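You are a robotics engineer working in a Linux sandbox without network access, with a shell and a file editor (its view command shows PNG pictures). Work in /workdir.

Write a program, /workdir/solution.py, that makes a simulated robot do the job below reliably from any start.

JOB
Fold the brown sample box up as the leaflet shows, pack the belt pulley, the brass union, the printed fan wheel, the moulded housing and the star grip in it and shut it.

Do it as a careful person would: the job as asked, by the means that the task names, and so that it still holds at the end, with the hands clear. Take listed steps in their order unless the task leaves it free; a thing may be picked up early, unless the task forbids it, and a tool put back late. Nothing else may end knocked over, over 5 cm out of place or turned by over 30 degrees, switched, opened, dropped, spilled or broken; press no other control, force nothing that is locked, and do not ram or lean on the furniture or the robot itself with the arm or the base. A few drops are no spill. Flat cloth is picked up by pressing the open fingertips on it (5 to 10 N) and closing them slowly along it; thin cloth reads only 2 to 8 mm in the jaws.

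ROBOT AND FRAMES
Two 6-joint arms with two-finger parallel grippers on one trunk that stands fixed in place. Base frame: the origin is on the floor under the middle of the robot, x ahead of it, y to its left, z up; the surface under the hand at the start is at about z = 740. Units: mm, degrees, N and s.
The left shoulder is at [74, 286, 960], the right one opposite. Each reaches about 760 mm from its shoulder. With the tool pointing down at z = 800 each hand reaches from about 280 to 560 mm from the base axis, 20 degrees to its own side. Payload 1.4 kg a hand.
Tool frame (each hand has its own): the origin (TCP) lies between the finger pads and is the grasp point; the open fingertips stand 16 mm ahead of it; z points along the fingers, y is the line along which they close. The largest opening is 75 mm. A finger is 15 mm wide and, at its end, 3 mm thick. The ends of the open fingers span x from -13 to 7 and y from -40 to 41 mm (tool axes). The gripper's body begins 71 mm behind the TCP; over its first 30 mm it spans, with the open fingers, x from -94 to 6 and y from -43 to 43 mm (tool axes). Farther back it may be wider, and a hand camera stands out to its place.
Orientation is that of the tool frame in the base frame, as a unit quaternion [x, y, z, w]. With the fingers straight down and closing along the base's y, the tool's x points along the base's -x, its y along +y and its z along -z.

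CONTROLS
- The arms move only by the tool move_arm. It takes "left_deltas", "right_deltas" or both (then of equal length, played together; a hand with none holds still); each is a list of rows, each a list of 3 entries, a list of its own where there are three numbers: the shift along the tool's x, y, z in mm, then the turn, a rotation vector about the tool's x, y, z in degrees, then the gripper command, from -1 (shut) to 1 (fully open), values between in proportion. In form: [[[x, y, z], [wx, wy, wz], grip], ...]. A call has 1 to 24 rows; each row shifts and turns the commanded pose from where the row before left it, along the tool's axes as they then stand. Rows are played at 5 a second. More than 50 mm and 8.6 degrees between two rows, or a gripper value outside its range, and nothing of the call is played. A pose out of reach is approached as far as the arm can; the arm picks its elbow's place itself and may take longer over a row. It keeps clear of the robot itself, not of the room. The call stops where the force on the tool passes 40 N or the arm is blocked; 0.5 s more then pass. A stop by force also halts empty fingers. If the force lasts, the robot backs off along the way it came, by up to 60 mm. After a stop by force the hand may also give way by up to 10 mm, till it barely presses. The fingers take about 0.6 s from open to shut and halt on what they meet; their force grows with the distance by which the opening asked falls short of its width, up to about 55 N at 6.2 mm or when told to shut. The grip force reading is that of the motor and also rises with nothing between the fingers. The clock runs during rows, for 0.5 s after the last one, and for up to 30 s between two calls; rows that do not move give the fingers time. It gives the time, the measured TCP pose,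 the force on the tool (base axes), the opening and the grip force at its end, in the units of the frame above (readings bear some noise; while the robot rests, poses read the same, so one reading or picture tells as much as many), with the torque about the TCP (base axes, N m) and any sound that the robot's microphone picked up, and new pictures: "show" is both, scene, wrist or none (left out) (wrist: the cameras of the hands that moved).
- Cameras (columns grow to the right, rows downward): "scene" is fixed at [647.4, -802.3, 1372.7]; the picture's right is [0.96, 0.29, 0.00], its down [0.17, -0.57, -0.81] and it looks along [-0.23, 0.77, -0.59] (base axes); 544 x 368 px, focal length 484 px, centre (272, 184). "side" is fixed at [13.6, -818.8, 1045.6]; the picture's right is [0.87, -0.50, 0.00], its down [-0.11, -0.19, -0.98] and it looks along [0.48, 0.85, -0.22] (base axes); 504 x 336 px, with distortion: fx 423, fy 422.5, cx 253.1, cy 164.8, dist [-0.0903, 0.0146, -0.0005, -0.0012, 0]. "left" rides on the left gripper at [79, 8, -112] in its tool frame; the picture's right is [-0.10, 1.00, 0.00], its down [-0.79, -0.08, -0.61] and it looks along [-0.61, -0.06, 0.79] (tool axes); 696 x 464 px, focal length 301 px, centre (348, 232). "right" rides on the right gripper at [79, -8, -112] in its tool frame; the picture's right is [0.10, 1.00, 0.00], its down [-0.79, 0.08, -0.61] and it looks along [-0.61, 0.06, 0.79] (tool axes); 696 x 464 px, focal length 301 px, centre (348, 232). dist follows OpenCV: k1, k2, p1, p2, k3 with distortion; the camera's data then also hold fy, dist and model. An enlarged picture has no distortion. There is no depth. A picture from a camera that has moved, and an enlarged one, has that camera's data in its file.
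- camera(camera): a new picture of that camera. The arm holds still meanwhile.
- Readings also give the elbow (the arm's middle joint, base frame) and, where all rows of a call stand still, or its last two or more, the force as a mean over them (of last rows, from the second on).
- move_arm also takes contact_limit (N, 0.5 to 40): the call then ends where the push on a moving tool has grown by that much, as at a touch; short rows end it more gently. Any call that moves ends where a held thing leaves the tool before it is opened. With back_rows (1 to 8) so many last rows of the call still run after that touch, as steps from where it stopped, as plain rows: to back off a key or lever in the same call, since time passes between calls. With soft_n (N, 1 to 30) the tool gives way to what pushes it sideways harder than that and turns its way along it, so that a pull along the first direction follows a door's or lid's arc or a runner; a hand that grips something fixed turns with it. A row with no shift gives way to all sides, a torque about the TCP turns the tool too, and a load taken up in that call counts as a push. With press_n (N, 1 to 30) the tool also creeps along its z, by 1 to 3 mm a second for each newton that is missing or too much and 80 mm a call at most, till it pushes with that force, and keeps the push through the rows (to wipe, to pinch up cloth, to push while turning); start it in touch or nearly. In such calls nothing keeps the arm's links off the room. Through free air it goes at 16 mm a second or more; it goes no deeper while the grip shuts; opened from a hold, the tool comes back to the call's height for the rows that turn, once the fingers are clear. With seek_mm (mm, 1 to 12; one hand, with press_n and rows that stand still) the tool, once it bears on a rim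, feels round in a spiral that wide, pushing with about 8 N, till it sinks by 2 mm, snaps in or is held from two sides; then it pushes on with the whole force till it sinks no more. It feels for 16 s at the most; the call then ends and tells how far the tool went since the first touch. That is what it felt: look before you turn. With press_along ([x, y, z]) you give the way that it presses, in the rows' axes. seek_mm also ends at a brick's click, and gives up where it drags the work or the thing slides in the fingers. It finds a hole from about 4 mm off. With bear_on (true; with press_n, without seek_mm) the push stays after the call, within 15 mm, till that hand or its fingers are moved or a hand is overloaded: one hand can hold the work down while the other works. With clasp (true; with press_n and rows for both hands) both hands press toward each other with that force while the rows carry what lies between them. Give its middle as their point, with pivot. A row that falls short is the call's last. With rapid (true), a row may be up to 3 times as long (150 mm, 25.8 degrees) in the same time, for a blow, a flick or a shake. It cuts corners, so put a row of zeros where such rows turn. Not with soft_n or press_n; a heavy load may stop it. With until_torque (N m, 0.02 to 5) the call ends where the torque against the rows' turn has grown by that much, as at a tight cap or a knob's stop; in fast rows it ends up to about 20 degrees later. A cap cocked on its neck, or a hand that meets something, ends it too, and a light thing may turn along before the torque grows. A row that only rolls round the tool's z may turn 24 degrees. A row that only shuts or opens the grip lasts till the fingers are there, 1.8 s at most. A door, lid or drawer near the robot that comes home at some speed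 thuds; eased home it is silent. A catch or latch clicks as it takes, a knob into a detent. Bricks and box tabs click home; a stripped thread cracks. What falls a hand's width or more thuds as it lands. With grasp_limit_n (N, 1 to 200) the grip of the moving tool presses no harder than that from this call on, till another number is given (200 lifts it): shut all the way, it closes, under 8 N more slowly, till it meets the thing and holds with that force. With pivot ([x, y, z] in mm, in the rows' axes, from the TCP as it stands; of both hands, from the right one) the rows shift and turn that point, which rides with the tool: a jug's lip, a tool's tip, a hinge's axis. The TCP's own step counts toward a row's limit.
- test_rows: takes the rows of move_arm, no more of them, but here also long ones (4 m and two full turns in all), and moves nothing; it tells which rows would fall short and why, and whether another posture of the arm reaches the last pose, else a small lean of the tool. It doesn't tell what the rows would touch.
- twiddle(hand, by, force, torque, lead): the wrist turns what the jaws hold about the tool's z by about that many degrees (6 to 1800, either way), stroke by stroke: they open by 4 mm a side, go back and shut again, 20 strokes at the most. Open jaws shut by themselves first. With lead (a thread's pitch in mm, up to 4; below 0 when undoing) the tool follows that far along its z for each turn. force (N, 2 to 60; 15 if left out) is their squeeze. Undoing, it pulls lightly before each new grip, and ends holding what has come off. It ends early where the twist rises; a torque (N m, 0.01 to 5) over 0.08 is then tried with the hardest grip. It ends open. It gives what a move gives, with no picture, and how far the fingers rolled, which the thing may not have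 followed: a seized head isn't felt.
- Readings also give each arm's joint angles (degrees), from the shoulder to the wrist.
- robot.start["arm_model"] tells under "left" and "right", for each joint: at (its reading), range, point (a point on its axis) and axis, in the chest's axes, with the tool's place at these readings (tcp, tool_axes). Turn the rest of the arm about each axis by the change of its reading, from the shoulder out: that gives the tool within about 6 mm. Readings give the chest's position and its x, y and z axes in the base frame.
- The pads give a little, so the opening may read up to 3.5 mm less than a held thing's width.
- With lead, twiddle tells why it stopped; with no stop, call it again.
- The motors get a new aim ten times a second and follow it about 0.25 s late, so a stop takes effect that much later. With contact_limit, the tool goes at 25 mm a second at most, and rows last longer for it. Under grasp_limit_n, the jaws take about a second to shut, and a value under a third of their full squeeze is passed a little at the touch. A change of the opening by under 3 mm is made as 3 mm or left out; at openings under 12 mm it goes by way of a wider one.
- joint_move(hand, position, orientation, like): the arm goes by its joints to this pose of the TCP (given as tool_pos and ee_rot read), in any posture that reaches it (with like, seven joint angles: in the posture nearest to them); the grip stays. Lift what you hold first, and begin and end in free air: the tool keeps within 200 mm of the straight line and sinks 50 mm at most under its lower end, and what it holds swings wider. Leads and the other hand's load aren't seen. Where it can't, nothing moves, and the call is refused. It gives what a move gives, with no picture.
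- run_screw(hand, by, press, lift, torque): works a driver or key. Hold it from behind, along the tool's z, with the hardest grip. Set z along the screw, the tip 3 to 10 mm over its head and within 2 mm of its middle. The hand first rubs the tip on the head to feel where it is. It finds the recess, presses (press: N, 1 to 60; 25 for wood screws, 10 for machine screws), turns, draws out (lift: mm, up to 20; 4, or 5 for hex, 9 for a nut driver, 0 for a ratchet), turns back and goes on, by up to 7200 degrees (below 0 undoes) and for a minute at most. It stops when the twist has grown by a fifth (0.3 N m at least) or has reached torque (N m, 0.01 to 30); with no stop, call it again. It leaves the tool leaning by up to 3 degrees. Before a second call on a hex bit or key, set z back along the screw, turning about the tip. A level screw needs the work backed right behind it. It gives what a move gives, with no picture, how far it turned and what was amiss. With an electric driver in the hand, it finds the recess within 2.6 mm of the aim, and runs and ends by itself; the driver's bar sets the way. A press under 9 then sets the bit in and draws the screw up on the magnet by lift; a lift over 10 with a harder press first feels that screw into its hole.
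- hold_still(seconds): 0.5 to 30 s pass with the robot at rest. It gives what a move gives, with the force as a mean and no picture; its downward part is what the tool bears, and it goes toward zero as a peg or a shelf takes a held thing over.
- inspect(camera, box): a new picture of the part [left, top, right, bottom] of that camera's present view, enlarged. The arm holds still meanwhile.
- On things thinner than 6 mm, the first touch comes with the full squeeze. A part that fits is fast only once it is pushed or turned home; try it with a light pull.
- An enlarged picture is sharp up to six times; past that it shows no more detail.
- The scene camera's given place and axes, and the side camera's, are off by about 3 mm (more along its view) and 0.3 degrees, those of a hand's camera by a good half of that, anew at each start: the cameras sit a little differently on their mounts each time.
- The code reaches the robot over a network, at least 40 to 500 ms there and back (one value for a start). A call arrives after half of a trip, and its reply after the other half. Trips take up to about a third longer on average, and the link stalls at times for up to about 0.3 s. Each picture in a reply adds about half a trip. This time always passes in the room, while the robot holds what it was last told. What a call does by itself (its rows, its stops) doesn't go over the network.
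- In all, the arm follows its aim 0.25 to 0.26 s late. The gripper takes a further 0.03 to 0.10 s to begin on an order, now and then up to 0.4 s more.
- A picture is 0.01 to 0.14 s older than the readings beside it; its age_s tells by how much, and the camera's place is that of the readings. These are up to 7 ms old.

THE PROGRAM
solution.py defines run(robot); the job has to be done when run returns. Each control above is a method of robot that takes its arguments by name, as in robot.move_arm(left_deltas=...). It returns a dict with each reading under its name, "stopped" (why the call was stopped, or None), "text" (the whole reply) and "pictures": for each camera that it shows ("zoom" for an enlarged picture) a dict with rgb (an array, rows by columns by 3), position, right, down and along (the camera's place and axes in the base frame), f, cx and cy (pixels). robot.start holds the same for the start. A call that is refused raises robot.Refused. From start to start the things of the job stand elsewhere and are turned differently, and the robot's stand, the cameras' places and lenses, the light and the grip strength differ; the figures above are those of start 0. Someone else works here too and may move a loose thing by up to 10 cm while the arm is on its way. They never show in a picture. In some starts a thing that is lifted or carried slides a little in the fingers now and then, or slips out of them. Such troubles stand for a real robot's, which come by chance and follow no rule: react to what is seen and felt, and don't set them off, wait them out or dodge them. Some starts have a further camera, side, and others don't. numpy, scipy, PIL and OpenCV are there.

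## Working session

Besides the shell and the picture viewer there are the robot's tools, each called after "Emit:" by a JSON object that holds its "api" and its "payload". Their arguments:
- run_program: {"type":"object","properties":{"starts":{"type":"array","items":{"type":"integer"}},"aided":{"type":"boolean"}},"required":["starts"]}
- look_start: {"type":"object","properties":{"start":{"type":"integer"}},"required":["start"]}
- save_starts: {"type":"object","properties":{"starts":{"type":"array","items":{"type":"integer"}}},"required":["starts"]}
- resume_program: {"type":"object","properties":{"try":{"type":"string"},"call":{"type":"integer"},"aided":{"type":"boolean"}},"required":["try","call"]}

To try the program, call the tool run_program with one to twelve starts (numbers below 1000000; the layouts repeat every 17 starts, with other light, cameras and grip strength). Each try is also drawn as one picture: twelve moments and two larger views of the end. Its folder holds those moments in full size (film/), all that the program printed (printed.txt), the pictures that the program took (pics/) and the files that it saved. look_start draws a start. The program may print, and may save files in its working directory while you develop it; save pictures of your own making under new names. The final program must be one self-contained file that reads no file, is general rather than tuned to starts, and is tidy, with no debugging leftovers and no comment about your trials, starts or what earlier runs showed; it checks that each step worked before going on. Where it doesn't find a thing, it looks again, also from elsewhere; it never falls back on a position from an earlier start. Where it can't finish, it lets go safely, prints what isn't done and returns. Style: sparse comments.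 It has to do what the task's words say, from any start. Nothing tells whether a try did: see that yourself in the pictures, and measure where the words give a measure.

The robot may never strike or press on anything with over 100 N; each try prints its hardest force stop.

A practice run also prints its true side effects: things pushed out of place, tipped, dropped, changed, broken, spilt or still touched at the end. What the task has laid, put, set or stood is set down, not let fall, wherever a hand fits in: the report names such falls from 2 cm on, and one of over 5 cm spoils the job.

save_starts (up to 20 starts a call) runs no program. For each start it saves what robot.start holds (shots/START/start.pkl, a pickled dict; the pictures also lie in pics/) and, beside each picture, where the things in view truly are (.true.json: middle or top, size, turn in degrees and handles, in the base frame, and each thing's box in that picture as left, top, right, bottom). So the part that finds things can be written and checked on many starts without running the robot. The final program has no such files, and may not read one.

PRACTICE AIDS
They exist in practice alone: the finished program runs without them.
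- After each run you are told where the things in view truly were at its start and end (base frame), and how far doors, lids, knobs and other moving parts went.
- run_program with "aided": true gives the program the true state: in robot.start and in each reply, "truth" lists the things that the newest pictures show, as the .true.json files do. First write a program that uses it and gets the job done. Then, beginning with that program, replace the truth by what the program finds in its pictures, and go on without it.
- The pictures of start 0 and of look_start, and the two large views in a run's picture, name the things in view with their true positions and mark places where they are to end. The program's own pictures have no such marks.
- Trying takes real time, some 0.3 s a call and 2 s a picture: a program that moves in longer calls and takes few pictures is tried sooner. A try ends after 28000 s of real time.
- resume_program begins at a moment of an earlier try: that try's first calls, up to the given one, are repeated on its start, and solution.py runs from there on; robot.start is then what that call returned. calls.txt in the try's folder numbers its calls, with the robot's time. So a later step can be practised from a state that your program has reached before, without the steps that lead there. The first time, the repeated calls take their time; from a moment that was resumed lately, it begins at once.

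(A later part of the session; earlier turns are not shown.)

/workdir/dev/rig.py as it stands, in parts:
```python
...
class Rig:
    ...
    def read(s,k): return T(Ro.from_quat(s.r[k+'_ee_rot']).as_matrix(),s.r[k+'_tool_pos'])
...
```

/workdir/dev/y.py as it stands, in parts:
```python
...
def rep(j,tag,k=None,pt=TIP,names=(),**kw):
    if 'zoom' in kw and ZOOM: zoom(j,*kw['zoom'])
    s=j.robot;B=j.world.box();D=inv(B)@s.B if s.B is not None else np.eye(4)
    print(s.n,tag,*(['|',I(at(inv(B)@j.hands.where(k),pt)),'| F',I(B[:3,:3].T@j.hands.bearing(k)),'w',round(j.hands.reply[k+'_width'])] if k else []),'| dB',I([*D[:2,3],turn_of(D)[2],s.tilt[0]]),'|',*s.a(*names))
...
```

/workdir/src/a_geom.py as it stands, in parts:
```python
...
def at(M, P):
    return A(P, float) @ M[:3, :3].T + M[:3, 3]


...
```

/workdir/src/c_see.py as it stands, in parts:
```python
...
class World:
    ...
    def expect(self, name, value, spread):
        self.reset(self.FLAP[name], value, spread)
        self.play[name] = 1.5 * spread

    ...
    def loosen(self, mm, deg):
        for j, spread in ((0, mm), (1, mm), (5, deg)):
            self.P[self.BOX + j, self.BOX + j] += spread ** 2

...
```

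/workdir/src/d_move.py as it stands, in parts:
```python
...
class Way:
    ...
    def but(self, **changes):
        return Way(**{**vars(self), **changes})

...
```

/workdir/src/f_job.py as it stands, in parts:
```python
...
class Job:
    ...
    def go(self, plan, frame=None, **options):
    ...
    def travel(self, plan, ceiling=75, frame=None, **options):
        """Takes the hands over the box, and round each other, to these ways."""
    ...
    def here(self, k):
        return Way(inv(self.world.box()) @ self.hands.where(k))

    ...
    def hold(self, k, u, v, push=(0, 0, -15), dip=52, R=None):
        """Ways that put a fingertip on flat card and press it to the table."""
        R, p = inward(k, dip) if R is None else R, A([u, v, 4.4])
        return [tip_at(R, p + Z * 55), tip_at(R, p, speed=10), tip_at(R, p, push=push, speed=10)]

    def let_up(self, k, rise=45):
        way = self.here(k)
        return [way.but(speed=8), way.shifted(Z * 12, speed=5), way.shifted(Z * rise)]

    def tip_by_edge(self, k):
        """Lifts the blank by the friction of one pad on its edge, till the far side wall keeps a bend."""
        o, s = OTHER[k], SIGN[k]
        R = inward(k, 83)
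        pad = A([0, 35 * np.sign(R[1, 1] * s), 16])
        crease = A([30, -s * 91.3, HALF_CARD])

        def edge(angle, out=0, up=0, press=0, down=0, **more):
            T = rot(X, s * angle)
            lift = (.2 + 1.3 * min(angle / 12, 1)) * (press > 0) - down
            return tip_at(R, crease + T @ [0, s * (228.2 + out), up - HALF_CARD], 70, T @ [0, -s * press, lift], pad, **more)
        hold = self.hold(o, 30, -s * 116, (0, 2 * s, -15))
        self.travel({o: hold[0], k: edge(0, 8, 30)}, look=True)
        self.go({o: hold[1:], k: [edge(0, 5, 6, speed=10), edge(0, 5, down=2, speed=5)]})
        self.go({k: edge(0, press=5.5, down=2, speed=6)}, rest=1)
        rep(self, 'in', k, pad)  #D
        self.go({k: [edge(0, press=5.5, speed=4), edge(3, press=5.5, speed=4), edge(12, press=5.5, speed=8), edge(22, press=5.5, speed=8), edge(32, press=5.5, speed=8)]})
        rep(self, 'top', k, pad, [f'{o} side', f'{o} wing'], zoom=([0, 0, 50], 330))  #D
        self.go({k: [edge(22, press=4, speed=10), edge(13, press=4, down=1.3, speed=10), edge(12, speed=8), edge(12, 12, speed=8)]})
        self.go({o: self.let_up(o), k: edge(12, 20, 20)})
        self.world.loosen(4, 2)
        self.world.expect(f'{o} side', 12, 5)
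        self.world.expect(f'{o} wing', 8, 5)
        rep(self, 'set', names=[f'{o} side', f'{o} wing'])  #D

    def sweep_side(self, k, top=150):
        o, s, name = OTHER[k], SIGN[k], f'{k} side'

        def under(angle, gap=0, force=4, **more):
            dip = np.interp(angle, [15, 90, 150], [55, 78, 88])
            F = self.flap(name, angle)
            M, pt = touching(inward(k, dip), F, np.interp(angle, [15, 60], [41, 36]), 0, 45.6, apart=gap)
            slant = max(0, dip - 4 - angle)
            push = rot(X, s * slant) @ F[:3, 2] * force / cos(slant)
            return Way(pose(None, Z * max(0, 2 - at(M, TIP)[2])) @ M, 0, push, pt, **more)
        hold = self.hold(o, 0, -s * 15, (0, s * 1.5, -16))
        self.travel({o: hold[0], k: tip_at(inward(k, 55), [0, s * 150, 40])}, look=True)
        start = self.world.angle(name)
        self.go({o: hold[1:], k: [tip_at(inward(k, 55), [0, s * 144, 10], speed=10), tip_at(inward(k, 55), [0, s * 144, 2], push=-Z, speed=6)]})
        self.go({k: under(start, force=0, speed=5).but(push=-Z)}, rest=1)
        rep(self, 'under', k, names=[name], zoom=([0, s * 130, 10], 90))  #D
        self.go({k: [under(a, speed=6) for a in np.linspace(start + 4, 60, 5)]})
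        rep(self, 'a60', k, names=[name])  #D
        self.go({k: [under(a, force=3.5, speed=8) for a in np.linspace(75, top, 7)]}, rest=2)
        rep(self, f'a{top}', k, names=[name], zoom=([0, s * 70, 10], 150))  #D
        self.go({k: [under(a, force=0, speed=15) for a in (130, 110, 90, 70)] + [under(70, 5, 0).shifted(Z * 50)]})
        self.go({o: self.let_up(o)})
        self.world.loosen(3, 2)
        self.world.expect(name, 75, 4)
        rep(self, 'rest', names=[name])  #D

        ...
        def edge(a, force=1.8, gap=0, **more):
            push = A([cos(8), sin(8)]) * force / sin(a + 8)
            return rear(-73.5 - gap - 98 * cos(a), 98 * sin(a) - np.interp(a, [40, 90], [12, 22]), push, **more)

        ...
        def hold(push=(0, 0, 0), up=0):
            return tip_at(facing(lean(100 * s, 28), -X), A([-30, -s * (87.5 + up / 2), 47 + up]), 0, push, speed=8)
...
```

```bash
cd /workdir && for r in 017_start4 017_start8 017_start13 017_start7; do echo == $r; grep -v look runs/$r/log.txt | cut -c1-150 | head -34; done
```

```text
== 017_start4
9 down [  51.  -117.     5.7] [ 121.9 -117.5    1.7] F [ -0.4  -2.1 -17.8] w 74.5 B [415. -12.] 3 (0, 741.0) {'right back ear': 0.0, 'right side': 0.0
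10 shut [  53.9 -117.     4.4] [ 124.9 -117.4    1.7] F [  0.1   0.3 -16.4] w 63.1 B [417. -13.] 4 (0, 742.0) {'right back ear': 0.2, 'right side': -0
11 up 8 [  54.9 -116.4    4.1] [ 125.7 -116.8    9.9] F [ -1.8  -0.  -14.9] w 60.3 B [417. -12.] 4 (0, 742.0) {'right back ear': 8.7}
12 up 16 [  55.4 -116.3    3.4] [ 125.  -116.7   17.1] F [ -2.7  -0.7 -15.3] w 59.9 B [417. -12.] 4 (0, 742.0) {'right back ear': 16.1}
13 up 24 [  49.7 -115.1    0.4] [ 117.7 -115.4   20.7] F [ -5.4  -1.4 -12.2] w 38.5 B [418. -12.] 4 (0, 742.0) {'right back ear': 4.3}
14 up 32 [  42.9 -115.8   -3.5] [ 111.2 -116.3   16. ] F [ -1.2  -1.2 -10.8] w 12.6 B [422. -13.] 4 (0, 742.0) {'right back ear': 4.3}
16 off [  84.5 -118.4   37.5] F [-6.3 -3.4  1.9] w 74.6 B [414. -13.] 3 (0, 741.0) {'right back ear': 4.7, 'right side': 0.0}
18 down [  49.3 -115.4    4.2] [ 120.3 -115.1    5.7] F [ -1.    0.4 -16.2] w 74.6 B [414. -13.] 3 (0, 742.0) {'right back ear': 4.7, 'right side': -0
19 shut [  47.3 -116.5    4.3] [ 118.3 -116.4    5.2] F [ -0.3  -0.6 -16. ] w 69.4 B [414. -13.] 3 (0, 742.0) {'right back ear': 4.8, 'right side': -0
20 up 12.7 [  48.5 -116.3    4. ] [ 119.  -116.4   12.6] F [ -1.4  -1.5 -14.9] w 65.8 B [414. -13.] 3 (0, 742.0) {'right back ear': 12.9}
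21 up 20.7 [  48.5 -116.3    1.3] [ 117.5 -116.8   18. ] F [ -3.6  -2.3 -13.4] w 43.8 B [413. -12.] 3 (0, 742.0) {'right back ear': 5.1}
22 up 28.7 [  40.4 -117.1   -4.8] [ 107.9 -117.8   17.2] F [  1.   -0.3 -12.6] w 11.8 B [418. -13.] 3 (0, 742.0) {'right back ear': 5.1}
23 up 36.7 [  38.4 -116.4  -10.1] [ 103.5 -117.    18.4] F [ -2.3  -1.6 -11. ] w 0.0 B [421. -13.] 4 (0, 742.0) {'right back ear': 5.1}
24 up 44.7 [  38.9 -115.1  -11.2] [ 102.3 -115.3   20.8] F [-3.6 -3.1 -9.1] w 0.0 B [421. -13.] 4 (0, 742.0) {'right back ear': 5.1}
26 off [  80.9 -119.2   43.2] F [ 0.4 -0.2  1.2] w 75.0 B [411. -14.] 2 (0, 741.0) {'right back ear': 5.1, 'right side': -0.0}
28 down [  48.3 -116.5    4.3] [ 119.2 -116.1    6.2] F [ -2.7  -1.5 -16.7] w 75.0 B [411. -14.] 2 (0, 742.0) {'right back ear': 5.1, 'right side': -0
29 shut [  44.3 -116.8    4.2] [ 115.3 -116.5    5.1] F [  0.7  -0.7 -16.4] w 64.4 B [412. -14.] 2 (0, 742.0) {'right back ear': 5.2, 'right side': -0
30 up 13.1 [  44.6 -117.2    4. ] [ 115.1 -117.1   12.3] F [ -0.6  -0.6 -15.4] w 64.0 B [412. -14.] 2 (0, 742.0) {'right back ear': 12.6}
31 up 21.1 [  46.3 -117.6    3.3] [ 115.4 -117.7   19.5] F [ -1.8  -2.5 -15.7] w 60.8 B [411. -14.] 2 (0, 742.0) {'right back ear': 20.1}
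32 up 29.1 [  46.8 -116.3    2.5] [ 113.6 -116.4   26.6] F [ -3.2  -1.2 -14.1] w 57.1 B [411. -14.] 1 (0, 742.0) {'right back ear': 26.5}
33 up 37.10000000000001 [  44.2 -115.9   -1.6] [ 108.2 -116.1   29.2] F [ -1.5  -0.7 -12.4] w 39.1 B [409. -13.] 1 (0, 742.0) {'right back ear': 11.0}
34 up 45.10000000000001 [  36.5 -116.6  -10.6] [  97.8 -116.8   25.3] F [-4.5 -2.7 -6.7] w 6.6 B [412. -14.] 2 (0, 742.0) {'right back ear': 11.0}
35 up 53.10000000000001 [  34.8 -115.5  -16. ] [  92.6 -115.7   25.2] F [-2.  -1.3 -8.5] w 0.0 B [413. -15.] 3 (0, 742.0) {'right back ear': 11.0}
36 up 61.100000000000016 [  35.3 -114.5  -16.7] [  91.6 -114.5   26.5] F [-3.  -2.1 -7.9] w 0.0 B [413. -15.] 3 (0, 742.0) {'right back ear': 11.0}
38 off [  78.3 -116.2   51.2] F [1.6 1.2 0. ] w 75.0 B [406. -15.] 1 (0, 742.0) {'right back ear': 11.0, 'right side': -0.0}
39 later [  78.3 -116.2   51.2] F [1.6 1.2 0. ] w 75.0 B [406. -15.] 1 (0, 742.0) {'right back ear': 11.0, 'right side': -0.0}
41 pre [  96.4 -143.9    4.1] F [ 3.3  1.3 -3.8] w 23.4 B [407. -15.] 1 (0, 741.0) {'right side': 0.0, 'right back ear': 7.6, 'left side': -0.0}
42 under [  98.6 -139.6    4.4] F [-5.9  5.6 -1.8] w 23.5 B [407. -15.] 1 (0, 741.0) {'right side': 0.0, 'right back ear': 7.6, 'left side': -0.0}
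44 slid [   6.3 -129.8    9.7] F [-4.2  1.8  2. ] w 23.7 B [384.  -7.] -10 (4, 747.0) {'right side': 1.9, 'right back ear': 13.3, 'left side': 3.6}
45 deep [   5.4 -126.8    6.1] F [-2.8  4.8  1.6] w 23.8 B [383.  -7.] -10 (3, 747.0) {'right side': 1.9, 'right back ear': 13.7, 'left side': 3.5}
46 pinch [   9.1 -113.1   19.5] F [ 2.5  0.7 -7. ] w 2.2 B [381.  -6.] -11 (0, 741.0) {'right side': 40.4, 'right back ear': 10.6, 'left side': -0.0}
48 top 45 [   8.4 -113.4   20.2] F [-1.3  2.4 -5.9] w 2.2 B [381.  -6.] -11 (0, 741.0) {'right side': 44.0, 'right back ear': 11.1, 'left side': -0.0}
   hand 45.19495199762613 T [0.34, 0.04, 0.03]
49    free [   4.8 -105.8   23.8] F [-0.9  1.1 -2.8] w 49.8 B [381.  -6.] -11 (0, 741.0) {'right side': 21.2, 'right back ear': 11.3, 'left side': -0.
== 017_start8
9 down [  49.7 -115.7    3.8] [ 120.6 -115.6    0. ] F [  0.7  -0.9 -16.5] w 74.5 B [392.  -5.] -7 (0, 741.0) {'right back ear': 0.0, 'right side': 0.
10 shut [  54.  -115.8    2.9] [ 124.9 -115.4    0.1] F [  0.7  -1.6 -15.7] w 63.3 B [394.  -6.] -7 (0, 742.0) {'right back ear': 0.2, 'right side': -
11 up 8 [  53.8 -115.3    2.5] [ 124.6 -114.9    7.9] F [ -1.3  -1.4 -14.3] w 63.0 B [394.  -6.] -7 (0, 742.0) {'right back ear': 8.4}
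12 up 16 [  53.8 -114.9    2.4] [ 123.6 -114.7   15.3] F [ -2.8  -2.2 -14.2] w 62.6 B [394.  -6.] -7 (0, 742.0) {'right back ear': 15.9}
13 up 24 [  50.7 -113.8    0.1] [ 118.8 -113.9   20.5] F [ -5.   -4.6 -12. ] w 47.9 B [394.  -5.] -7 (0, 742.0) {'right back ear': 3.7}
14 up 32 [  44.2 -114.8   -5. ] [ 110.3 -115.2   20.8] F [  1.3   1.4 -11. ] w 24.5 B [397.  -7.] -7 (0, 742.0) {'right back ear': 3.7}
15 up 40 [  40.6 -116.6   -9.3] [ 106.  -117.1   18.2] F [ 1.1  0.7 -9.8] w 5.6 B [400.  -8.] -6 (0, 742.0) {'right back ear': 3.7}
17 off [  84.5 -116.3   41.3] F [1.5 0.3 1.5] w 74.9 B [391.  -7.] -8 (0, 741.0) {'right back ear': 4.0, 'right side': 0.0}
19 down [  49.5 -115.4    2.5] [ 120.5 -115.3    3.3] F [  0.9   1.1 -16.2] w 74.9 B [391.  -7.] -8 (0, 742.0) {'right back ear': 4.0, 'right side': -
20 shut [  47.1 -116.     2.3] [ 118.1 -115.9    2.4] F [  1.9  -0.4 -15.6] w 67.2 B [391.  -7.] -8 (0, 742.0) {'right back ear': 3.8, 'right side': -
21 up 12.0 [  47.9 -116.6    2.6] [ 118.5 -116.7   10.2] F [ -3.4  -2.9 -14.2] w 66.8 B [391.  -7.] -8 (0, 742.0) {'right back ear': 11.9}
22 up 20.0 [  47.2 -115.8    2.5] [ 116.5 -115.9   17.8] F [ -1.4  -0.8 -15.7] w 66.5 B [391.  -7.] -8 (0, 742.0) {'right back ear': 20.2}
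23 up 28.0 [  42.8 -115.8   -0.7] [ 110.3 -116.    21.1] F [ -1.1  -0.1 -11.2] w 45.1 B [393.  -7.] -8 (0, 742.0) {'right back ear': 5.2}
24 up 36.0 [  37.4 -116.6   -6.7] [ 102.8 -117.    21. ] F [-1.1 -1.1 -9.1] w 18.5 B [397.  -9.] -7 (0, 742.0) {'right back ear': 5.2}
25 up 44.0 [  33.5 -117.8  -13.2] [  96.2 -118.    19.9] F [-1.5 -2.8 -8.8] w 0.0 B [399. -11.] -6 (0, 742.0) {'right back ear': 5.2}
26 up 52.0 [  34.2 -116.8  -15.6] [  94.  -116.9   22.5] F [-2.2 -1.2 -7.3] w 0.0 B [399. -11.] -6 (0, 742.0) {'right back ear': 5.2}
28 off [  82.5 -117.    50.8] F [ 0.3 -1.4  0.9] w 74.9 B [391.  -9.] -8 (0, 742.0) {'right back ear': 5.2, 'right side': -0.0}
30 down [  49.4 -115.     2.5] [ 120.4 -114.7    4.3] F [ -0.6  -0.5 -15.5] w 74.9 B [391.  -9.] -8 (0, 742.0) {'right back ear': 5.2, 'right side': -
31 shut [  47.2 -115.3    2.5] [ 118.2 -115.2    3.8] F [  1.1  -0.1 -15.3] w 69.6 B [392.  -9.] -8 (0, 742.0) {'right back ear': 5.2, 'right side': -
32 up 13.2 [  42.8 -116.3    1.3] [ 113.4 -116.7    9.2] F [ -4.   -4.8 -13.3] w 46.5 B [393.  -9.] -8 (0, 742.0) {'right back ear': 6.2}
33 up 21.2 [  36.5 -117.2   -1.7] [ 106.1 -117.7   12.3] F [ -1.6  -5.1 -11.9] w 21.7 B [398. -11.] -7 (0, 742.0) {'right back ear': 6.2}
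34 up 29.2 [  32.4 -117.6   -7.4] [ 100.4 -117.8   13.3] F [  0.6  -1.4 -12.6] w 0.7 B [402. -13.] -7 (0, 742.0) {'right back ear': 6.2}
35 up 37.2 [  33.6 -117.3  -10.1] [  99.  -117.4   17.4] F [  0.3  -2.  -10.1] w 0.7 B [402. -13.] -7 (0, 742.0) {'right back ear': 6.2}
36 up 45.2 [  34.4 -116.   -13.4] [  96.4 -116.2   21.1] F [-2.5 -1.  -7.9] w 0.3 B [402. -13.] -7 (0, 742.0) {'right back ear': 6.2}
37 up 53.2 [  34.4 -116.1  -16.7] [  92.4 -116.6   24.3] F [-3.5 -2.3 -6.9] w 0.3 B [401. -13.] -7 (0, 742.0) {'right back ear': 6.2}
38 up 61.2 [  33.  -118.9  -19.1] [  86.6 -118.4   27.4] F [-2.2 -2.2 -8.7] w 0.3 B [397. -15.] -7 (0, 742.0) {'right back ear': 6.2}
39 up 69.2 [  33.1 -119.   -20.7] [  83.9 -117.9   28.9] F [-3.1 -2.4 -6.8] w 0.3 B [396. -16.] -7 (0, 741.0) {'right back ear': 6.2}
41 off [  76.6 -116.5   56.7] F [0.1 1.2 3. ] w 74.9 B [394. -14.] -8 (0, 742.0) {'right back ear': 6.2, 'right side': 0.0}
42 later [  76.6 -116.5   56.7] F [0.1 1.2 3. ] w 74.9 B [394. -14.] -8 (0, 742.0) {'right back ear': 6.2, 'right side': 0.0}
44 pre [  96.8 -142.8    4.6] F [ 1.8  0.4 -3.9] w 23.8 B [393. -13.] -9 (0, 742.0) {'right side': -0.0, 'right back ear': -0.0, 'left side': -0.0}
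45 under [  96.5 -141.5    4.5] F [-0.9  7.6 -5.5] w 23.8 B [393. -12.] -9 (0, 742.0) {'right side': -0.1, 'right back ear': -0.0, 'left side': -0.0}
47 slid [  -5.8 -125.     6.2] F [-2.2 -0.4  1. ] w 24.1 B [391. -10.] -10 (0, 742.0) {'right side': -0.0, 'right back ear': 4.1, 'left side': -0.0}
48 deep [  -8.4 -109.4   10.9] F [-0.7 -0.1  0.3] w 24.1 B [391. -10.] -10 (0, 742.0) {'right side': -0.0, 'right back ear': 4.1, 'left side': -0.0}
49 pinch [  -5.4 -111.     5. ] F [ 0.6 -0.  -3.8] w 0.0 B [391. -10.] -10 (0, 741.0) {'right side': -0.0, 'right back ear': 4.1, 'left side': -0.0}
== 017_start13
9 down [  49.1 -116.7    6. ] [ 120.  -118.     1.7] F [  6.7   1.9 -17.5] w 74.5 B [404. -59.] 1 (0, 741.0) {'right back ear': 0.0, 'right side': 0.0
10 shut [  55.1 -117.6    4.6] [ 126.  -118.6    1.8] F [ -0.3  -0.6 -15.7] w 60.2 B [406. -59.] 2 (0, 742.0) {'right back ear': 0.1, 'right side': -0
11 up 8 [  55.2 -116.5    4. ] [ 126.  -117.2    9.7] F [ -2.3  -0.  -14.4] w 60.2 B [406. -59.] 2 (0, 742.0) {'right back ear': 8.0}
12 up 16 [  56.3 -116.2    3.3] [ 126.  -116.9   17.2] F [  0.1   1.3 -13.2] w 56.7 B [405. -59.] 2 (0, 742.0) {'right back ear': 14.8}
13 up 24 [  53.  -114.9    0.7] [ 121.  -115.4   21.3] F [ -4.1  -0.4 -11.8] w 41.6 B [404. -58.] 1 (0, 742.0) {'right back ear': 4.0}
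14 up 32 [  40.1 -115.4   -8.1] [ 106.6 -115.6   16.9] F [  3.7   1.9 -10.5] w 0.0 B [409. -60.] 3 (0, 742.0) {'right back ear': 4.0}
15 up 40 [  41.8 -115.3  -11.1] [ 105.4 -115.7   20.5] F [-2.1 -0.4 -8.3] w 0.0 B [409. -60.] 3 (0, 742.0) {'right back ear': 4.0}
16 up 48 [  42.3 -114.6  -13.6] [ 103.4 -115.4   22.5] F [-2.9 -1.  -7.4] w 0.0 B [409. -60.] 3 (0, 742.0) {'right back ear': 4.0}
18 off [  84.6 -117.5   47.1] F [0.5 0.7 1.9] w 74.9 B [398. -58.] 0 (0, 742.0) {'right back ear': 4.8, 'right side': -0.0}
20 down [  50.5 -115.3    3.9] [ 121.5 -115.     5.3] F [  0.8   1.2 -18. ] w 74.9 B [398. -58.] 0 (0, 742.0) {'right back ear': 4.8, 'right side': -0
21 shut [  44.4 -115.7    4. ] [ 115.4 -115.7    3.5] F [ -0.6  -0.8 -16.2] w 61.2 B [399. -58.] 0 (0, 742.0) {'right back ear': 4.8, 'right side': -0
22 up 12.8 [  46.1 -115.5    3.4] [ 116.6 -115.7   11.5] F [ -1.2  -0.7 -15.9] w 57.7 B [399. -58.] 0 (0, 742.0) {'right back ear': 12.7}
23 up 20.8 [  46.5 -115.3    3. ] [ 115.7 -115.6   18.7] F [ -0.1  -1.3 -14.5] w 57.4 B [399. -58.] 0 (0, 742.0) {'right back ear': 19.8}
24 up 28.8 [  47.9 -114.9    2. ] [ 114.9 -115.2   25.6] F [ -0.9  -1.2 -14.4] w 54.2 B [398. -58.] 0 (0, 742.0) {'right back ear': 26.1}
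25 up 36.8 [  49.5 -115.4    0.8] [ 113.4 -116.2   31.7] F [  1.7  -1.2 -13.9] w 48.6 B [397. -57.] 0 (0, 742.0) {'right back ear': 29.2}
26 up 44.8 [  49.9 -114.1    0.8] [ 110.  -114.8   38.7] F [ -2.2  -1.1 -12.5] w 46.2 B [397. -57.] -1 (0, 742.0) {'right back ear': 35.8}
27 up 52.8 [  50.3 -113.1    0.1] [ 105.7 -113.9   44.4] F [ -3.1  -1.1 -10.1] w 46.2 B [397. -57.] -1 (0, 742.0) {'right back ear': 42.3}
28 up 60.8 [  49.6 -112.8   -1.1] [ 100.3 -113.3   48.6] F [ -2.7  -1.1 -13.9] w 46.2 B [397. -57.] -1 (0, 742.0) {'right back ear': 48.2}
30 off [  78.5 -116.    53.8] F [-0.5  0.   1.2] w 74.9 B [396. -57.] -1 (0, 741.0) {'right back ear': 20.3, 'right side': 0.0}
31 later [  78.5 -116.    53.8] F [-0.5  0.   1.2] w 74.9 B [396. -57.] -1 (0, 741.0) {'right back ear': 20.3, 'right side': 0.0}
33 pre [  95.5 -143.     3.4] F [ 0.5  0.4 -3.5] w 23.4 B [396. -57.] -1 (0, 741.0) {'right side': -0.0, 'right back ear': 9.9, 'left side': -0.0}
34 under [  98.1 -137.     3.4] F [ 5.7  1.3 -2.1] w 23.4 B [396. -57.] -1 (0, 741.0) {'right side': -0.0, 'right back ear': 9.9, 'left side': -0.0}
36 slid [  11.1 -125.1    8.7] F [-4.   0.1  1.4] w 23.8 B [375. -49.] -11 (3, 747.0) {'right side': 1.9, 'right back ear': 15.7, 'left side': 3.4}
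37 deep [   7.6 -118.8    8.2] F [-4.3  3.2  2.1] w 23.8 B [373. -47.] -12 (5, 749.0) {'right side': 1.8, 'right back ear': 15.4, 'left side': 4.7}
38 pinch [  10.1 -107.7   15.7] F [ 2.  -1.6 -3.8] w 2.4 B [371. -47.] -12 (0, 741.0) {'right side': 39.4, 'right back ear': 11.2, 'left side': -0.0}
40 top 45 [   8.3 -107.2   16.4] F [-2.9 -1.2 -3.2] w 2.4 B [370. -47.] -13 (0, 741.0) {'right side': 43.8, 'right back ear': 11.4, 'left side': -0.0}
   hand 45.10598741623904 T [0.32, 0.01, -0.12]
41    free [   4.3 -103.2   23.2] F [-0.8 -0.5 -2.8] w 49.7 B [370. -47.] -13 (0, 741.0) {'right side': 20.8, 'right back ear': 11.1, 'left side': -0.
43 top 60 [  -3.7 -102.2   17.2] F [-2.4 -0.  -1.6] w 3.1 B [366. -48.] -15 (0, 741.0) {'right side': 59.5, 'right back ear': 14.3, 'left side': -0.0}
   hand 60.17367436236132 T [0.4, 0.38, -0.24]
44    free [   1.2 -101.4   22.8] F [ 1.2 -1.3 -1.7] w 49.3 B [369. -50.] -13 (0, 741.0) {'right side': 28.3, 'right back ear': 9.9, 'left side': -0.0
46 top 90 [ -3.4 -96.2  16. ] F [ 0.   1.1 -2.1] w 3.8 B [364. -51.] -15 (0, 741.0) {'right side': 90.4, 'right back ear': 18.0, 'left side': -0.0}
   hand 90.58593411976278 T [0.27, 0.17, -0.43]
48    free [   1.7 -100.4   19.8] F [-0.1  0.4  0.3] w 50.4 B [373. -56.] -10 (0, 741.0) {'right side': 46.2, 'right back ear': 11.9, 'left side': -0.
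== 017_start7
9 down [  50.5 -117.6    3.4] [ 121.4 -116.8    0.5] F [  5.9   1.5 -16.7] w 74.2 B [347. -33.] -20 (0, 741.0) {'right back ear': 0.0, 'right side': 0
10 shut [  52.3 -117.2    3.3] [ 123.3 -116.5    0.6] F [  3.   -0.  -17.2] w 67.7 B [349. -34.] -19 (0, 741.0) {'right back ear': 0.1, 'right side': 
11 up 8 [  53.3 -117.6    3. ] [ 124.1 -117.     8.2] F [ -2.8  -3.6 -14.1] w 67.3 B [349. -34.] -19 (0, 742.0) {'right back ear': 8.3}
12 up 16 [  51.6 -115.8    1.9] [ 121.4 -115.4   14.9] F [ -2.5  -2.2 -11.9] w 53.8 B [349. -34.] -20 (0, 742.0) {'right back ear': 1.8}
13 up 24 [  46.3 -117.1   -1.7] [ 114.8 -117.3   17. ] F [  2.8   1.5 -11.6] w 31.4 B [352. -36.] -19 (0, 742.0) {'right back ear': 1.8}
14 up 32 [  40.4 -117.    -8.7] [ 106.9 -117.4   16.2] F [ 0.4  1.4 -7.3] w 0.0 B [356. -39.] -18 (0, 742.0) {'right back ear': 1.8}
15 up 40 [  41.8 -116.9  -11.8] [ 105.5 -117.5   19.6] F [-3.7 -6.2 -2.3] w 0.0 B [356. -39.] -18 (0, 742.0) {'right back ear': 1.8}
16 up 48 [  37.3 -119.7  -14.4] [  97.9 -120.    22.5] F [-2.7 -2.5 -4.6] w 0.0 B [352. -41.] -19 (0, 742.0) {'right back ear': 1.8}
17 up 56 [  35.8 -121.7  -17.5] [  92.6 -122.1   25.2] F [-1.3 -2.4 -7. ] w 0.0 B [349. -41.] -19 (0, 742.0) {'right back ear': 1.8}
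18 up 64 [  34.9 -122.5  -18.5] [  89.7 -122.1   26.6] F [-2.5 -0.7 -5.4] w 0.0 B [348. -41.] -19 (0, 742.0) {'right back ear': 1.8}
20 off [  79.9 -117.3   54.9] F [-1.3 -2.8  2.4] w 74.6 B [344. -36.] -21 (0, 742.0) {'right back ear': 1.8, 'right side': -0.0}
22 down [  49.6 -117.3    2.7] [ 120.6 -117.1    1.7] F [  2.6   2.5 -16.7] w 74.6 B [344. -36.] -21 (0, 742.0) {'right back ear': 1.8, 'right side': 
23 shut [  46.7 -117.6    3.1] [ 117.6 -117.4    1.2] F [ -0.   -0.8 -16.6] w 67.0 B [345. -36.] -21 (0, 742.0) {'right back ear': 2.0, 'right side': 
24 up 9.8 [  47.2 -117.7    3. ] [ 117.9 -117.7    8.7] F [ -0.4  -1.5 -15. ] w 66.7 B [345. -36.] -21 (0, 742.0) {'right back ear': 10.0}
25 up 17.8 [  47.6 -117.3    2.6] [ 117.3 -117.3   16. ] F [ -0.2  -0.9 -14.3] w 63.4 B [344. -35.] -21 (0, 742.0) {'right back ear': 17.4}
26 up 25.8 [  46.6 -116.3    0.7] [ 114.5 -116.3   21.3] F [ -0.2  -2.3 -15.5] w 52.5 B [343. -35.] -21 (0, 742.0) {'right back ear': 5.7}
27 up 33.8 [  40.8 -116.5   -4.9] [ 106.7 -116.6   21.7] F [ 0.5  2.6 -9.5] w 26.1 B [347. -37.] -20 (0, 742.0) {'right back ear': 5.7}
28 up 41.8 [  33.9 -119.5  -11.9] [  97.7 -119.6   19.4] F [-1.   2.  -7.3] w 0.0 B [348. -40.] -20 (0, 742.0) {'right back ear': 5.7}
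29 up 49.8 [  34.2 -120.5  -15. ] [  94.6 -120.8   22.3] F [-1.6 -3.3 -5.1] w 0.0 B [347. -40.] -20 (0, 742.0) {'right back ear': 5.7}
30 up 57.8 [  33.6 -121.7  -18.3] [  89.5 -121.5   25.6] F [-1.1  2.  -7.7] w 0.0 B [345. -41.] -20 (0, 742.0) {'right back ear': 5.7}
31 up 65.8 [  32.9 -122.9  -21.1] [  84.3 -122.3   28. ] F [-2.4 -1.  -6. ] w 0.0 B [343. -41.] -20 (0, 742.0) {'right back ear': 5.7}
32 up 73.8 [  30.9 -127.1  -24.1] [  76.7 -125.3   30.2] F [-1.7 -0.1 -6. ] w 0.0 B [342. -41.] -20 (0, 742.0) {'right back ear': 5.7}
33 up 81.8 [  31.3 -127.1  -24.4] [  76.3 -125.6   30.5] F [-0.  -1.1 -7.5] w 0.0 B [342. -41.] -20 (0, 742.0) {'right back ear': 5.7}
35 off [  74.2 -117.8   60.5] F [-0.2  0.9  1.3] w 74.6 B [342. -39.] -21 (0, 741.0) {'right back ear': 5.7, 'right side': -0.0}
37 down [  49.  -117.4    3.3] [ 120.  -116.9    5.9] F [ -0.1  -0.7 -16.4] w 74.6 B [342. -39.] -21 (0, 742.0) {'right back ear': 5.7, 'right side': 
38 shut [  46.3 -117.8    3. ] [ 117.2 -117.3    4.6] F [  0.2  -0.9 -16.6] w 67.3 B [343. -40.] -21 (0, 742.0) {'right back ear': 5.9, 'right side': 
39 up 13.7 [  46.6 -117.7    3. ] [ 117.1 -117.4   11.8] F [ -1.1  -1.5 -15.5] w 66.7 B [343. -40.] -21 (0, 742.0) {'right back ear': 13.7}
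40 up 21.7 [  47.3 -116.5    2.5] [ 116.2 -116.4   19.7] F [ -0.   -1.9 -14.6] w 63.0 B [342. -39.] -21 (0, 741.0) {'right back ear': 21.6}
41 up 29.7 [  45.2 -115.6   -0.3] [ 112.  -116.    23.8] F [ -2.   -4.1 -12. ] w 48.5 B [342. -39.] -21 (0, 742.0) {'right back ear': 6.6}
42 up 37.7 [  41.1 -116.4   -5.6] [ 105.5 -117.    24.2] F [-1.6 -3.3 -9.4] w 24.8 B [345. -41.] -20 (0, 741.0) {'right back ear': 6.6}
43 up 45.7 [  35.5 -121.5  -13.5] [  97.6 -122.2   21. ] F [ 0.9  1.4 -6.1] w 0.0 B [345. -44.] -19 (0, 742.0) {'right back ear': 6.6}
44 up 53.7 [  33.  -121.4  -16.6] [  91.4 -121.8   23.8] F [-1.8 -0.5 -5.1] w 0.0 B [343. -44.] -20 (0, 742.0) {'right back ear': 6.6}
45 up 61.7 [  32.5 -123.1  -19.6] [  86.3 -122.8   26.6] F [-1.  -1.5 -6.3] w 0.0 B [341. -45.] -20 (0, 742.0) {'right back ear': 6.6}
46 up 69.7 [  31.2 -126.2  -22.5] [  79.9 -124.7   29.1] F [-0.9 -0.9 -5.2] w 0.0 B [340. -45.] -20 (0, 742.0) {'right back ear': 6.6}
```

```bash
cd /workdir && python3 - <<'EOF'
p='src/f_job.py';s=open(p).read()
old=s[s.index("        hold = self.hold(o, 30, -s * 116"):s.index("    def sweep_side")]
new='''        hold = self.hold(o, 30, -s * 116, (0, s, -17))
        self.travel({o: hold[0], k: edge(0, 8, 30)}, look=True)
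        self.go({o: hold[1:], k: edge(0, 8, 30)})
        for press in (7.5, 7.5, 8.5, 6, 7.5):
            self.go({k: [edge(0, 7, 6, speed=15), edge(0, 7, down=2, speed=5)]})
            self.go({k: edge(0, press=press, down=2, speed=8), o: hold[2].but(push=(0, (press - 3.5) * s, -17))}, rest=1)
            rep(self, 'in', k, pad)  #D
            self.go({k: [edge(0, press=press, speed=5)] + [edge(a, press=press, speed=v) for a, v in ((2, 5), (12, 14), (22, 14), (32, 14))]})
            rep(self, 'top', k, pad, [f'{o} side', f'{o} wing'], zoom=([0, 0, 50], 330))  #D
            if at(self.here(k).M, pad)[1] * s > 85:
                break
            self.go({k: [edge(32, 25), edge(0, 14, 40)], o: hold[2]})
        self.go({k: [edge(22, press=4, speed=12), edge(13, press=4, down=1.3, speed=12), edge(12, speed=8), edge(12, 12, speed=8)], o: hold[2]})
        self.go({o: self.let_up(o), k: edge(12, 20, 20)})
        self.world.loosen(4, 2)
        self.world.expect(f'{o} side', 12, 5)
        self.world.expect(f'{o} wing', 3, 3)
        rep(self, 'set', names=[f'{o} side', f'{o} wing'])  #D

'''
s=s.replace(old,new)
open(p,'w').write(s)
EOF
dev/b ZOOM=False "until=left side" && python3 dev/fake.py 7 | cut -c1-150; cat tmp/v1.py; cat tmp/lib.py
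```

```text
layout 7 sim time 75
exec(open('/workdir/tmp/lib.py').read())
run=sorted(glob.glob('/workdir/runs/'+sys.argv[1]+'*'))[-1];V=pickle.load(open(run+'/views.pkl','rb'));ims=[]
for d in eval('V['+(sys.argv[2] if len(sys.argv)>2 else ':')+']'):
    W=World(740);W.x,W.P=d['x'].copy(),d['P'].copy();v=View(d['k'],d['pic'],d['tool'],d['q'])
    im=draw(W,v,(255,0,0));a0=W.angles();W.play=d["play"];t0=time.time();g=dict(zip(FLAPS,W.update(v).T));print('t %.1f'%(time.time()-t0),end=' ');draw(W,v,(0,0,255),im);ims.append(im)
    D=inv(W.box())@d['B'];print(d['n'],d['k'],'dB',D[:2,3],turn_of(D)[2].round(1))
    print('   ',' '.join(f"{n}:{a0[n]:.0f}>{W.angle(n):.0f}/{d['ang'].get(n,[-1])[0]:.0f}#{g[n][0]}-{g[n][1]}" for n in FLAPS if g[n].any()))
sheet(ims,2)
import pickle,time,glob,json,sys
exec(''.join(open(f).read() for f in sorted(glob.glob('/workdir/src/[abc]*.py'))))
np.set_printoptions(precision=1,suppress=True,linewidth=200)
def draw(W,v,col=(0,0,255),im=None,sc=1):
    if im is None: im=cv2.resize(v.pic['rgb'][...,::-1],None,fx=sc,fy=sc,interpolation=cv2.INTER_CUBIC)
    m,n,px,J,fl=W.outline(v,W.x)
    for a,b in zip((m+.5)*sc-.5,n): cv2.line(im,tuple(np.round(a).astype(int)),tuple(np.round(a+b*3).astype(int)),col,1)
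    return im
def sheet(ims,c):
    while len(ims)%c: ims.append(ims[0]*0)
    cv2.imwrite('/workdir/tmp/a.png',np.vstack([np.hstack(ims[i:i+c]) for i in range(0,len(ims),c)]))
```

Emit:
{"api": "run_program", "payload": {"starts": [7,1,14], "aided": true}}

```text
start 7: the program ran to its end; ended at 91 s after 28 calls; force stops 0; side effects: none; picture: runs/056_start7/film.png
truly, at the start (base frame, mm): brown sample box middle [347.0, -33.0, 741.0], turned -110.0 degrees; belt pulley middle [299.0, 173.0, 748.0], turned -94.0 degrees; brown sample box inside top [348.0, -34.0, 743.0], turned -110.0 degrees; brass union middle [406.0, 222.0, 749.0], turned 9.0 degrees; printed fan wheel middle [250.0, -296.0, 749.0], turned -75.0 degrees; moulded housing middle [396.0, -290.0, 748.0], turned 62.0 degrees; star grip middle [314.0, -336.0, 749.0], turned -97.0 degrees; brown sample box left front ear middle [296.0, 106.0, 741.0], turned to -0.0 degrees (shut 90.0, open 0.0); brown sample box left side middle [385.0, 74.0, 741.0], turned to 0.0 degrees (shut 90.0, open 0.0); brown sample box front wall middle [260.0, -2.0, 741.0], turned to -0.0 degrees (shut 90.0, open 0.0); brown sample box right side middle [308.0, -141.0, 741.0], turned to 0.0 degrees (shut 90.0, open 0.0); brown sample box right back ear middle [394.0, -172.0, 741.0], turned to 0.0 degrees (shut 90.0, open 0.0); brown sample box wall top middle [236.0, 6.0, 741.0], turned to -0.0 degrees (shut 90.0, open 0.0); brown sample box inner wall middle [212.0, 15.0, 741.0], turned to 0.0 degrees (shut 90.0, open 0.0); brown sample box right front ear middle [219.0, -109.0, 741.0], turned to -0.0 degrees (shut 90.0, open 0.0); brown sample box left back ear middle [471.0, 43.0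, 741.0], turned to 0.0 degrees (shut 90.0, open 0.0)
truly, at the end (base frame, mm): brown sample box middle [360.0, -33.0, 741.0], turned -101.0 degrees; belt pulley middle [299.0, 173.0, 748.0], turned -94.0 degrees; brown sample box inside top [361.0, -34.0, 743.0], turned -101.0 degrees; brass union middle [406.0, 222.0, 749.0], turned 9.0 degrees; printed fan wheel middle [250.0, -296.0, 749.0], turned -75.0 degrees; moulded housing middle [396.0, -290.0, 748.0], turned 62.0 degrees; star grip middle [314.0, -336.0, 749.0], turned -97.0 degrees; brown sample box left side middle [378.0, 64.0, 763.0], turned to 71.0 degrees (shut 90.0, open 0.0); brown sample box right side middle [338.0, -146.0, 742.0], turned to 1.3 degrees (shut 90.0, open 0.0); brown sample box front wall middle [269.0, -16.0, 742.0], turned to 0.4 degrees (shut 90.0, open 0.0); brown sample box back wall middle [450.0, -51.0, 742.0], turned to 0.0 degrees (shut 90.0, open 0.0); brown sample box left back ear middle [468.0, 47.0, 763.0], turned to -1.2 degrees (shut 90.0, open 0.0); brown sample box left front ear middle [286.0, 82.0, 763.0], turned to -1.2 degrees (shut 90.0, open 0.0); brown sample box wall top middle [244.0, -11.0, 742.0], turned to -0.0 degrees (shut 90.0, open 0.0); brown sample box right back ear middle [428.0, -163.0, 742.0], turned to -0.0 degrees (shut 90.0, open 0.0); brown sample box right front ear middle [245.0, -128.0, 742.0], turned to 0.3 degrees (shut 90.0, open 0.0)
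truly, parts that move: brown sample box left front ear turns from 90 (shut) to 0 (open) degrees: -0 at the start, -2.6 to 0.2 on the way, -1.2 at the end; brown sample box left side turns from 90 (shut) to 0 (open) degrees: 0 at the start, -0.1 to 135.7 on the way, 71 at the end; brown sample box front wall turns from 90 (shut) to 0 (open) degrees: -0 at the start, -0 to 1 on the way, 0.4 at the end; brown sample box right side turns from 90 (shut) to 0 (open) degrees: 0 at the start, 0 to 5 on the way, 1.3 at the end; brown sample box right back ear turns from 90 (shut) to 0 (open) degrees: 0 at the start, -0.1 to 0.1 on the way, -0 at the end; brown sample box wall top turns from 90 (shut) to 0 (open) degrees: -0 at the start, -0 to -0 on the way, -0 at the end; brown sample box inner wall turns from 90 (shut) to 0 (open) degrees: 0 at the start, 0 to 0 on the way, 0 at the end; brown sample box right front ear turns from 90 (shut) to 0 (open) degrees: -0 at the start, -0.2 to 0.3 on the way, 0.3 at the end

start 1: the program ran to its end; ended at 101 s after 28 calls; force stops 0; side effects: none; picture: runs/056_start1/film.png
truly, at the start (base frame, mm): brown sample box middle [375.0, 114.0, 741.0], turned -85.0 degrees; belt pulley middle [332.0, 293.0, 748.0], turned -83.0 degrees; brown sample box inside top [377.0, 114.0, 743.0], turned -85.0 degrees; brass union middle [472.0, 333.0, 749.0], turned -13.0 degrees; printed fan wheel middle [320.0, -176.0, 749.0], turned -102.0 degrees; moulded housing middle [460.0, -194.0, 748.0], turned 52.0 degrees; star grip middle [368.0, -252.0, 749.0], turned -69.0 degrees; brown sample box front wall middle [284.0, 105.0, 741.0], turned to -0.0 degrees (shut 90.0, open 0.0); brown sample box wall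 top middle [258.0, 102.0, 741.0], turned to -0.0 degrees (shut 90.0, open 0.0); brown sample box inner wall middle [233.0, 100.0, 741.0], turned to 0.0 degrees (shut 90.0, open 0.0); brown sample box left front ear middle [271.0, 218.0, 741.0], turned to -0.0 degrees (shut 90.0, open 0.0); brown sample box right front ear middle [292.0, -9.0, 741.0], turned to -0.0 degrees (shut 90.0, open 0.0); brown sample box left side middle [364.0, 227.0, 741.0], turned to 0.0 degrees (shut 90.0, open 0.0); brown sample box right side middle [386.0, 0.0, 741.0], turned to 0.0 degrees (shut 90.0, open 0.0); brown sample box back wall middle [467.0, 122.0, 741.0], turned to -0.0 degrees (shut 90.0, open 0.0); brown sample box left back ear middle [455.0, 236.0, 741.0], turned to 0.0 degrees (shut 90.0, open 0.0)
truly, at the end (base frame, mm): brown sample box middle [377.0, 54.0, 741.0], turned -89.0 degrees; belt pulley middle [332.0, 293.0, 748.0], turned -83.0 degrees; brown sample box inside top [378.0, 54.0, 743.0], turned -89.0 degrees; brass union middle [472.0, 333.0, 749.0], turned -13.0 degrees; printed fan wheel middle [320.0, -176.0, 749.0], turned -102.0 degrees; moulded housing middle [460.0, -194.0, 748.0], turned 52.0 degrees; star grip middle [368.0, -252.0, 749.0], turned -69.0 degrees; brown sample box left side middle [375.0, 152.0, 763.0], turned to 73.0 degrees (shut 90.0, open 0.0); brown sample box right side middle [379.0, -60.0, 742.0], turned to 1.3 degrees (shut 90.0, open 0.0); brown sample box back wall middle [468.0, 56.0, 742.0], turned to 0.0 degrees (shut 90.0, open 0.0); brown sample box front wall middle [285.0, 52.0, 742.0], turned to 0.4 degrees (shut 90.0, open 0.0); brown sample box left back ear middle [466.0, 154.0, 763.0], turned to -0.9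 degrees (shut 90.0, open 0.0); brown sample box left front ear middle [280.0, 151.0, 763.0], turned to -0.9 degrees (shut 90.0, open 0.0); brown sample box wall top middle [259.0, 52.0, 742.0], turned to -0.0 degrees (shut 90.0, open 0.0); brown sample box right back ear middle [470.0, -58.0, 742.0], turned to -0.0 degrees (shut 90.0, open 0.0); brown sample box right front ear middle [284.0, -62.0, 742.0], turned to -0.1 degrees (shut 90.0, open 0.0)
truly, parts that move: brown sample box front wall turns from 90 (shut) to 0 (open) degrees: -0 at the start, -0 to 1 on the way, 0.4 at the end; brown sample box wall top turns from 90 (shut) to 0 (open) degrees: -0 at the start, -0 to -0 on the way, -0 at the end; brown sample box inner wall turns from 90 (shut) to 0 (open) degrees: 0 at the start, 0 to 0 on the way, -0 at the end; brown sample box left front ear turns from 90 (shut) to 0 (open) degrees: -0 at the start, -5 to 0.2 on the way, -0.9 at the end; brown sample box right front ear turns from 90 (shut) to 0 (open) degrees: -0 at the start, -0.2 to 0.2 on the way, -0.1 at the end; brown sample box left side turns from 90 (shut) to 0 (open) degrees: 0 at the start, -0.1 to 137 on the way, 73 at the end; brown sample box right side turns from 90 (shut) to 0 (open) degrees: 0 at the start, 0 to 5 on the way, 1.3 at the end; brown sample box back wall turns from 90 (shut) to 0 (open) degrees: -0 at the start, -0 to 9.6 on the way, 0 at the end

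start 14: the program ran to its end; ended at 107 s after 29 calls; force stops 0; side effects: none; picture: runs/056_start14/film.png
truly, at the start (base frame, mm): brown sample box middle [506.0, -98.0, 741.0], turned -122.0 degrees; belt pulley middle [379.0, 165.0, 748.0], turned -119.0 degrees; brown sample box inside top [507.0, -99.0, 743.0], turned -122.0 degrees; brass union middle [477.0, 191.0, 749.0], turned 0.0 degrees; printed fan wheel middle [402.0, -300.0, 749.0], turned -63.0 degrees; moulded housing middle [479.0, -280.0, 748.0], turned 83.0 degrees; star grip middle [463.0, -336.0, 749.0], turned -94.0 degrees; brown sample box right side middle [445.0, -195.0, 741.0], turned to 0.0 degrees (shut 90.0, open 0.0); brown sample box right back ear middle [522.0, -243.0, 741.0], turned to 0.0 degrees (shut 90.0, open 0.0); brown sample box right front ear middle [365.0, -144.0, 741.0], turned to -0.0 degrees (shut 90.0, open 0.0); brown sample box right lid wing middle [603.0, -283.0, 741.0], turned to 0.0 degrees (shut 90.0, open 0.0); brown sample box back wall middle [583.0, -147.0, 741.0], turned to -0.0 degrees (shut 90.0, open 0.0); brown sample box front wall middle [428.0, -49.0, 741.0], turned to -0.0 degrees (shut 90.0, open 0.0); brown sample box wall top middle [406.0, -35.0, 741.0], turned to -0.0 degrees (shut 90.0, open 0.0); brown sample box inner wall middle [385.0, -22.0, 741.0], turned to 0.0 degrees (shut 90.0, open 0.0); brown sample box lid middle [656.0, -194.0, 741.0], turned to 0.0 degrees (shut 90.0, open 0.0)
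truly, at the end (base frame, mm): brown sample box middle [402.0, -57.0, 741.0], turned -97.0 degrees; belt pulley middle [379.0, 165.0, 748.0], turned -119.0 degrees; brown sample box inside top [404.0, -58.0, 743.0], turned -97.0 degrees; brass union middle [477.0, 191.0, 749.0], turned 0.0 degrees; printed fan wheel middle [402.0, -300.0, 749.0], turned -63.0 degrees; moulded housing middle [479.0, -280.0, 748.0], turned 83.0 degrees; star grip middle [463.0, -336.0, 749.0], turned -94.0 degrees; brown sample box left side middle [415.0, 41.0, 763.0], turned to 71.9 degrees (shut 90.0, open 0.0); brown sample box right side middle [388.0, -171.0, 742.0], turned to 1.3 degrees (shut 90.0, open 0.0); brown sample box front wall middle [311.0, -46.0, 742.0], turned to 0.3 degrees (shut 90.0, open 0.0); brown sample box back wall middle [494.0, -69.0, 742.0], turned to 0.1 degrees (shut 90.0, open 0.0); brown sample box left back ear middle [505.0, 30.0, 763.0], turned to -1.4 degrees (shut 90.0, open 0.0); brown sample box left front ear middle [321.0, 53.0, 763.0], turned to -1.3 degrees (shut 90.0, open 0.0); brown sample box wall top middle [286.0, -43.0, 742.0], turned to -0.0 degrees (shut 90.0, open 0.0); brown sample box right back ear middle [479.0, -182.0, 742.0], turned to -0.0 degrees (shut 90.0, open 0.0); brown sample box right front ear middle [295.0, -159.0, 742.0], turned to -0.1 degrees (shut 90.0, open 0.0)
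truly, parts that move: brown sample box right side turns from 90 (shut) to 0 (open) degrees: 0 at the start, 0 to 4.7 on the way, 1.3 at the end; brown sample box right back ear turns from 90 (shut) to 0 (open) degrees: 0 at the start, -0.2 to 0 on the way, -0 at the end; brown sample box right front ear turns from 90 (shut) to 0 (open) degrees: -0 at the start, -0.3 to 0.1 on the way, -0.1 at the end; brown sample box right lid wing turns from 90 (shut) to 0 (open) degrees: 0 at the start, 0 to 0 on the way, 0 at the end; brown sample box back wall turns from 90 (shut) to 0 (open) degrees: -0 at the start, -0 to 8.9 on the way, 0.1 at the end; brown sample box front wall turns from 90 (shut) to 0 (open) degrees: -0 at the start, -0 to 0.7 on the way, 0.3 at the end; brown sample box wall top turns from 90 (shut) to 0 (open) degrees: -0 at the start, -0 to -0 on the way, -0 at the end; brown sample box inner wall turns from 90 (shut) to 0 (open) degrees: 0 at the start, 0 to 0 on the way, -0 at the end
```

```bash
cd /workdir && dev/lg 3 | cut -c1-150 | grep -v "look\|parts"
```

```text
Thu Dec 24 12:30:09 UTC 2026
== runs/056_start1
# calibrate 0 0
LIMIT 3 right 30 18 123 21 80 120 218
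6 calibrated | dB -6 2 -0 0 |
# straighten 6 24
10 straight | dB -6 1 0 0 |
# tip left 10 42
14 in | 28 -137 1 | F 1 9 -2 w 71 | dB -7 1 0 0 |
15 top | 26 -65 119 | F 10 6 2 w 70 | dB -7 1 0 2 | 2.0 1.5
18 in | 28 -136 0 | F 3 9 -3 w 71 | dB -7 1 0 2 |
19 top | 29 -94 120 | F 9 10 1 w 70 | dB -6 17 0 34 | 33.9 4.5
21 set | dB -6 1 0 0 | 9.6 1.4
# left side 21 78
24 under | 0 145 2 | F -1 -3 -3 w 0 | dB -6 2 -0 0 | 9.6
25 a60 | -3 124 30 | F -6 -7 2 w 0 | dB -6 2 -0 0 | 49.6
26 a150 | -1 69 28 | F 1 -4 -7 w 0 | dB -6 2 -0 0 | 137.0
28 rest | dB -6 2 -0 0 | 73.0
== runs/056_start14
# calibrate 0 0
6 calibrated | dB 2 -1 0 0 |
# straighten 6 26
11 straight | dB 2 -2 -0 0 |
# tip left 11 48
15 in | 29 -136 0 | F 2 7 -3 w 70 | dB 2 -2 -1 0 |
16 top | 30 -70 121 | F 8 6 1 w 70 | dB 2 -2 -1 3 | 2.5 1.5
19 in | 30 -135 0 | F 1 9 -2 w 71 | dB 2 -2 -1 2 |
20 top | 29 -99 117 | F 4 8 0 w 70 | dB 2 12 -1 32 | 31.8 3.9
22 set | dB 2 -3 0 0 | 8.8 1.4
# left side 22 83
25 under | -3 136 -0 | F 2 -0 -1 w 0 | dB 1 -1 -0 0 | 8.8
26 a60 | -3 117 33 | F -8 -2 3 w 0 | dB 1 -1 -0 0 | 59.0
27 a150 | -0 68 26 | F 4 -5 -4 w 0 | dB 1 -1 -0 0 | 135.2
29 rest | dB 1 -1 -0 0 | 71.9
== runs/056_start7
# calibrate 0 0
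6 calibrated | dB -8 6 1 0 |
# straighten 6 22
10 straight | dB -8 8 1 0 |
# tip left 10 38
14 in | 29 -137 1 | F 2 9 -2 w 71 | dB -8 7 1 0 |
15 top | 36 -70 120 | F 4 4 2 w 70 | dB -8 7 1 2 | 2.2 1.5
18 in | 28 -136 0 | F 2 10 -2 w 71 | dB -8 7 1 2 |
19 top | 29 -98 118 | F -0 5 1 w 70 | dB -8 21 1 33 | 32.6 4.2
21 set | dB -6 6 1 0 | 9.1 1.4
# left side 21 70
24 under | -2 136 1 | F -2 -0 -1 w 0 | dB -8 7 1 0 | 9.1
25 a60 | -2 118 32 | F 1 -5 1 w 0 | dB -8 7 1 0 | 57.0
26 a150 | -1 67 28 | F 3 -4 -5 w 0 | dB -8 7 1 0 | 135.7
28 rest | dB -7 8 1 0 | 71.0
```

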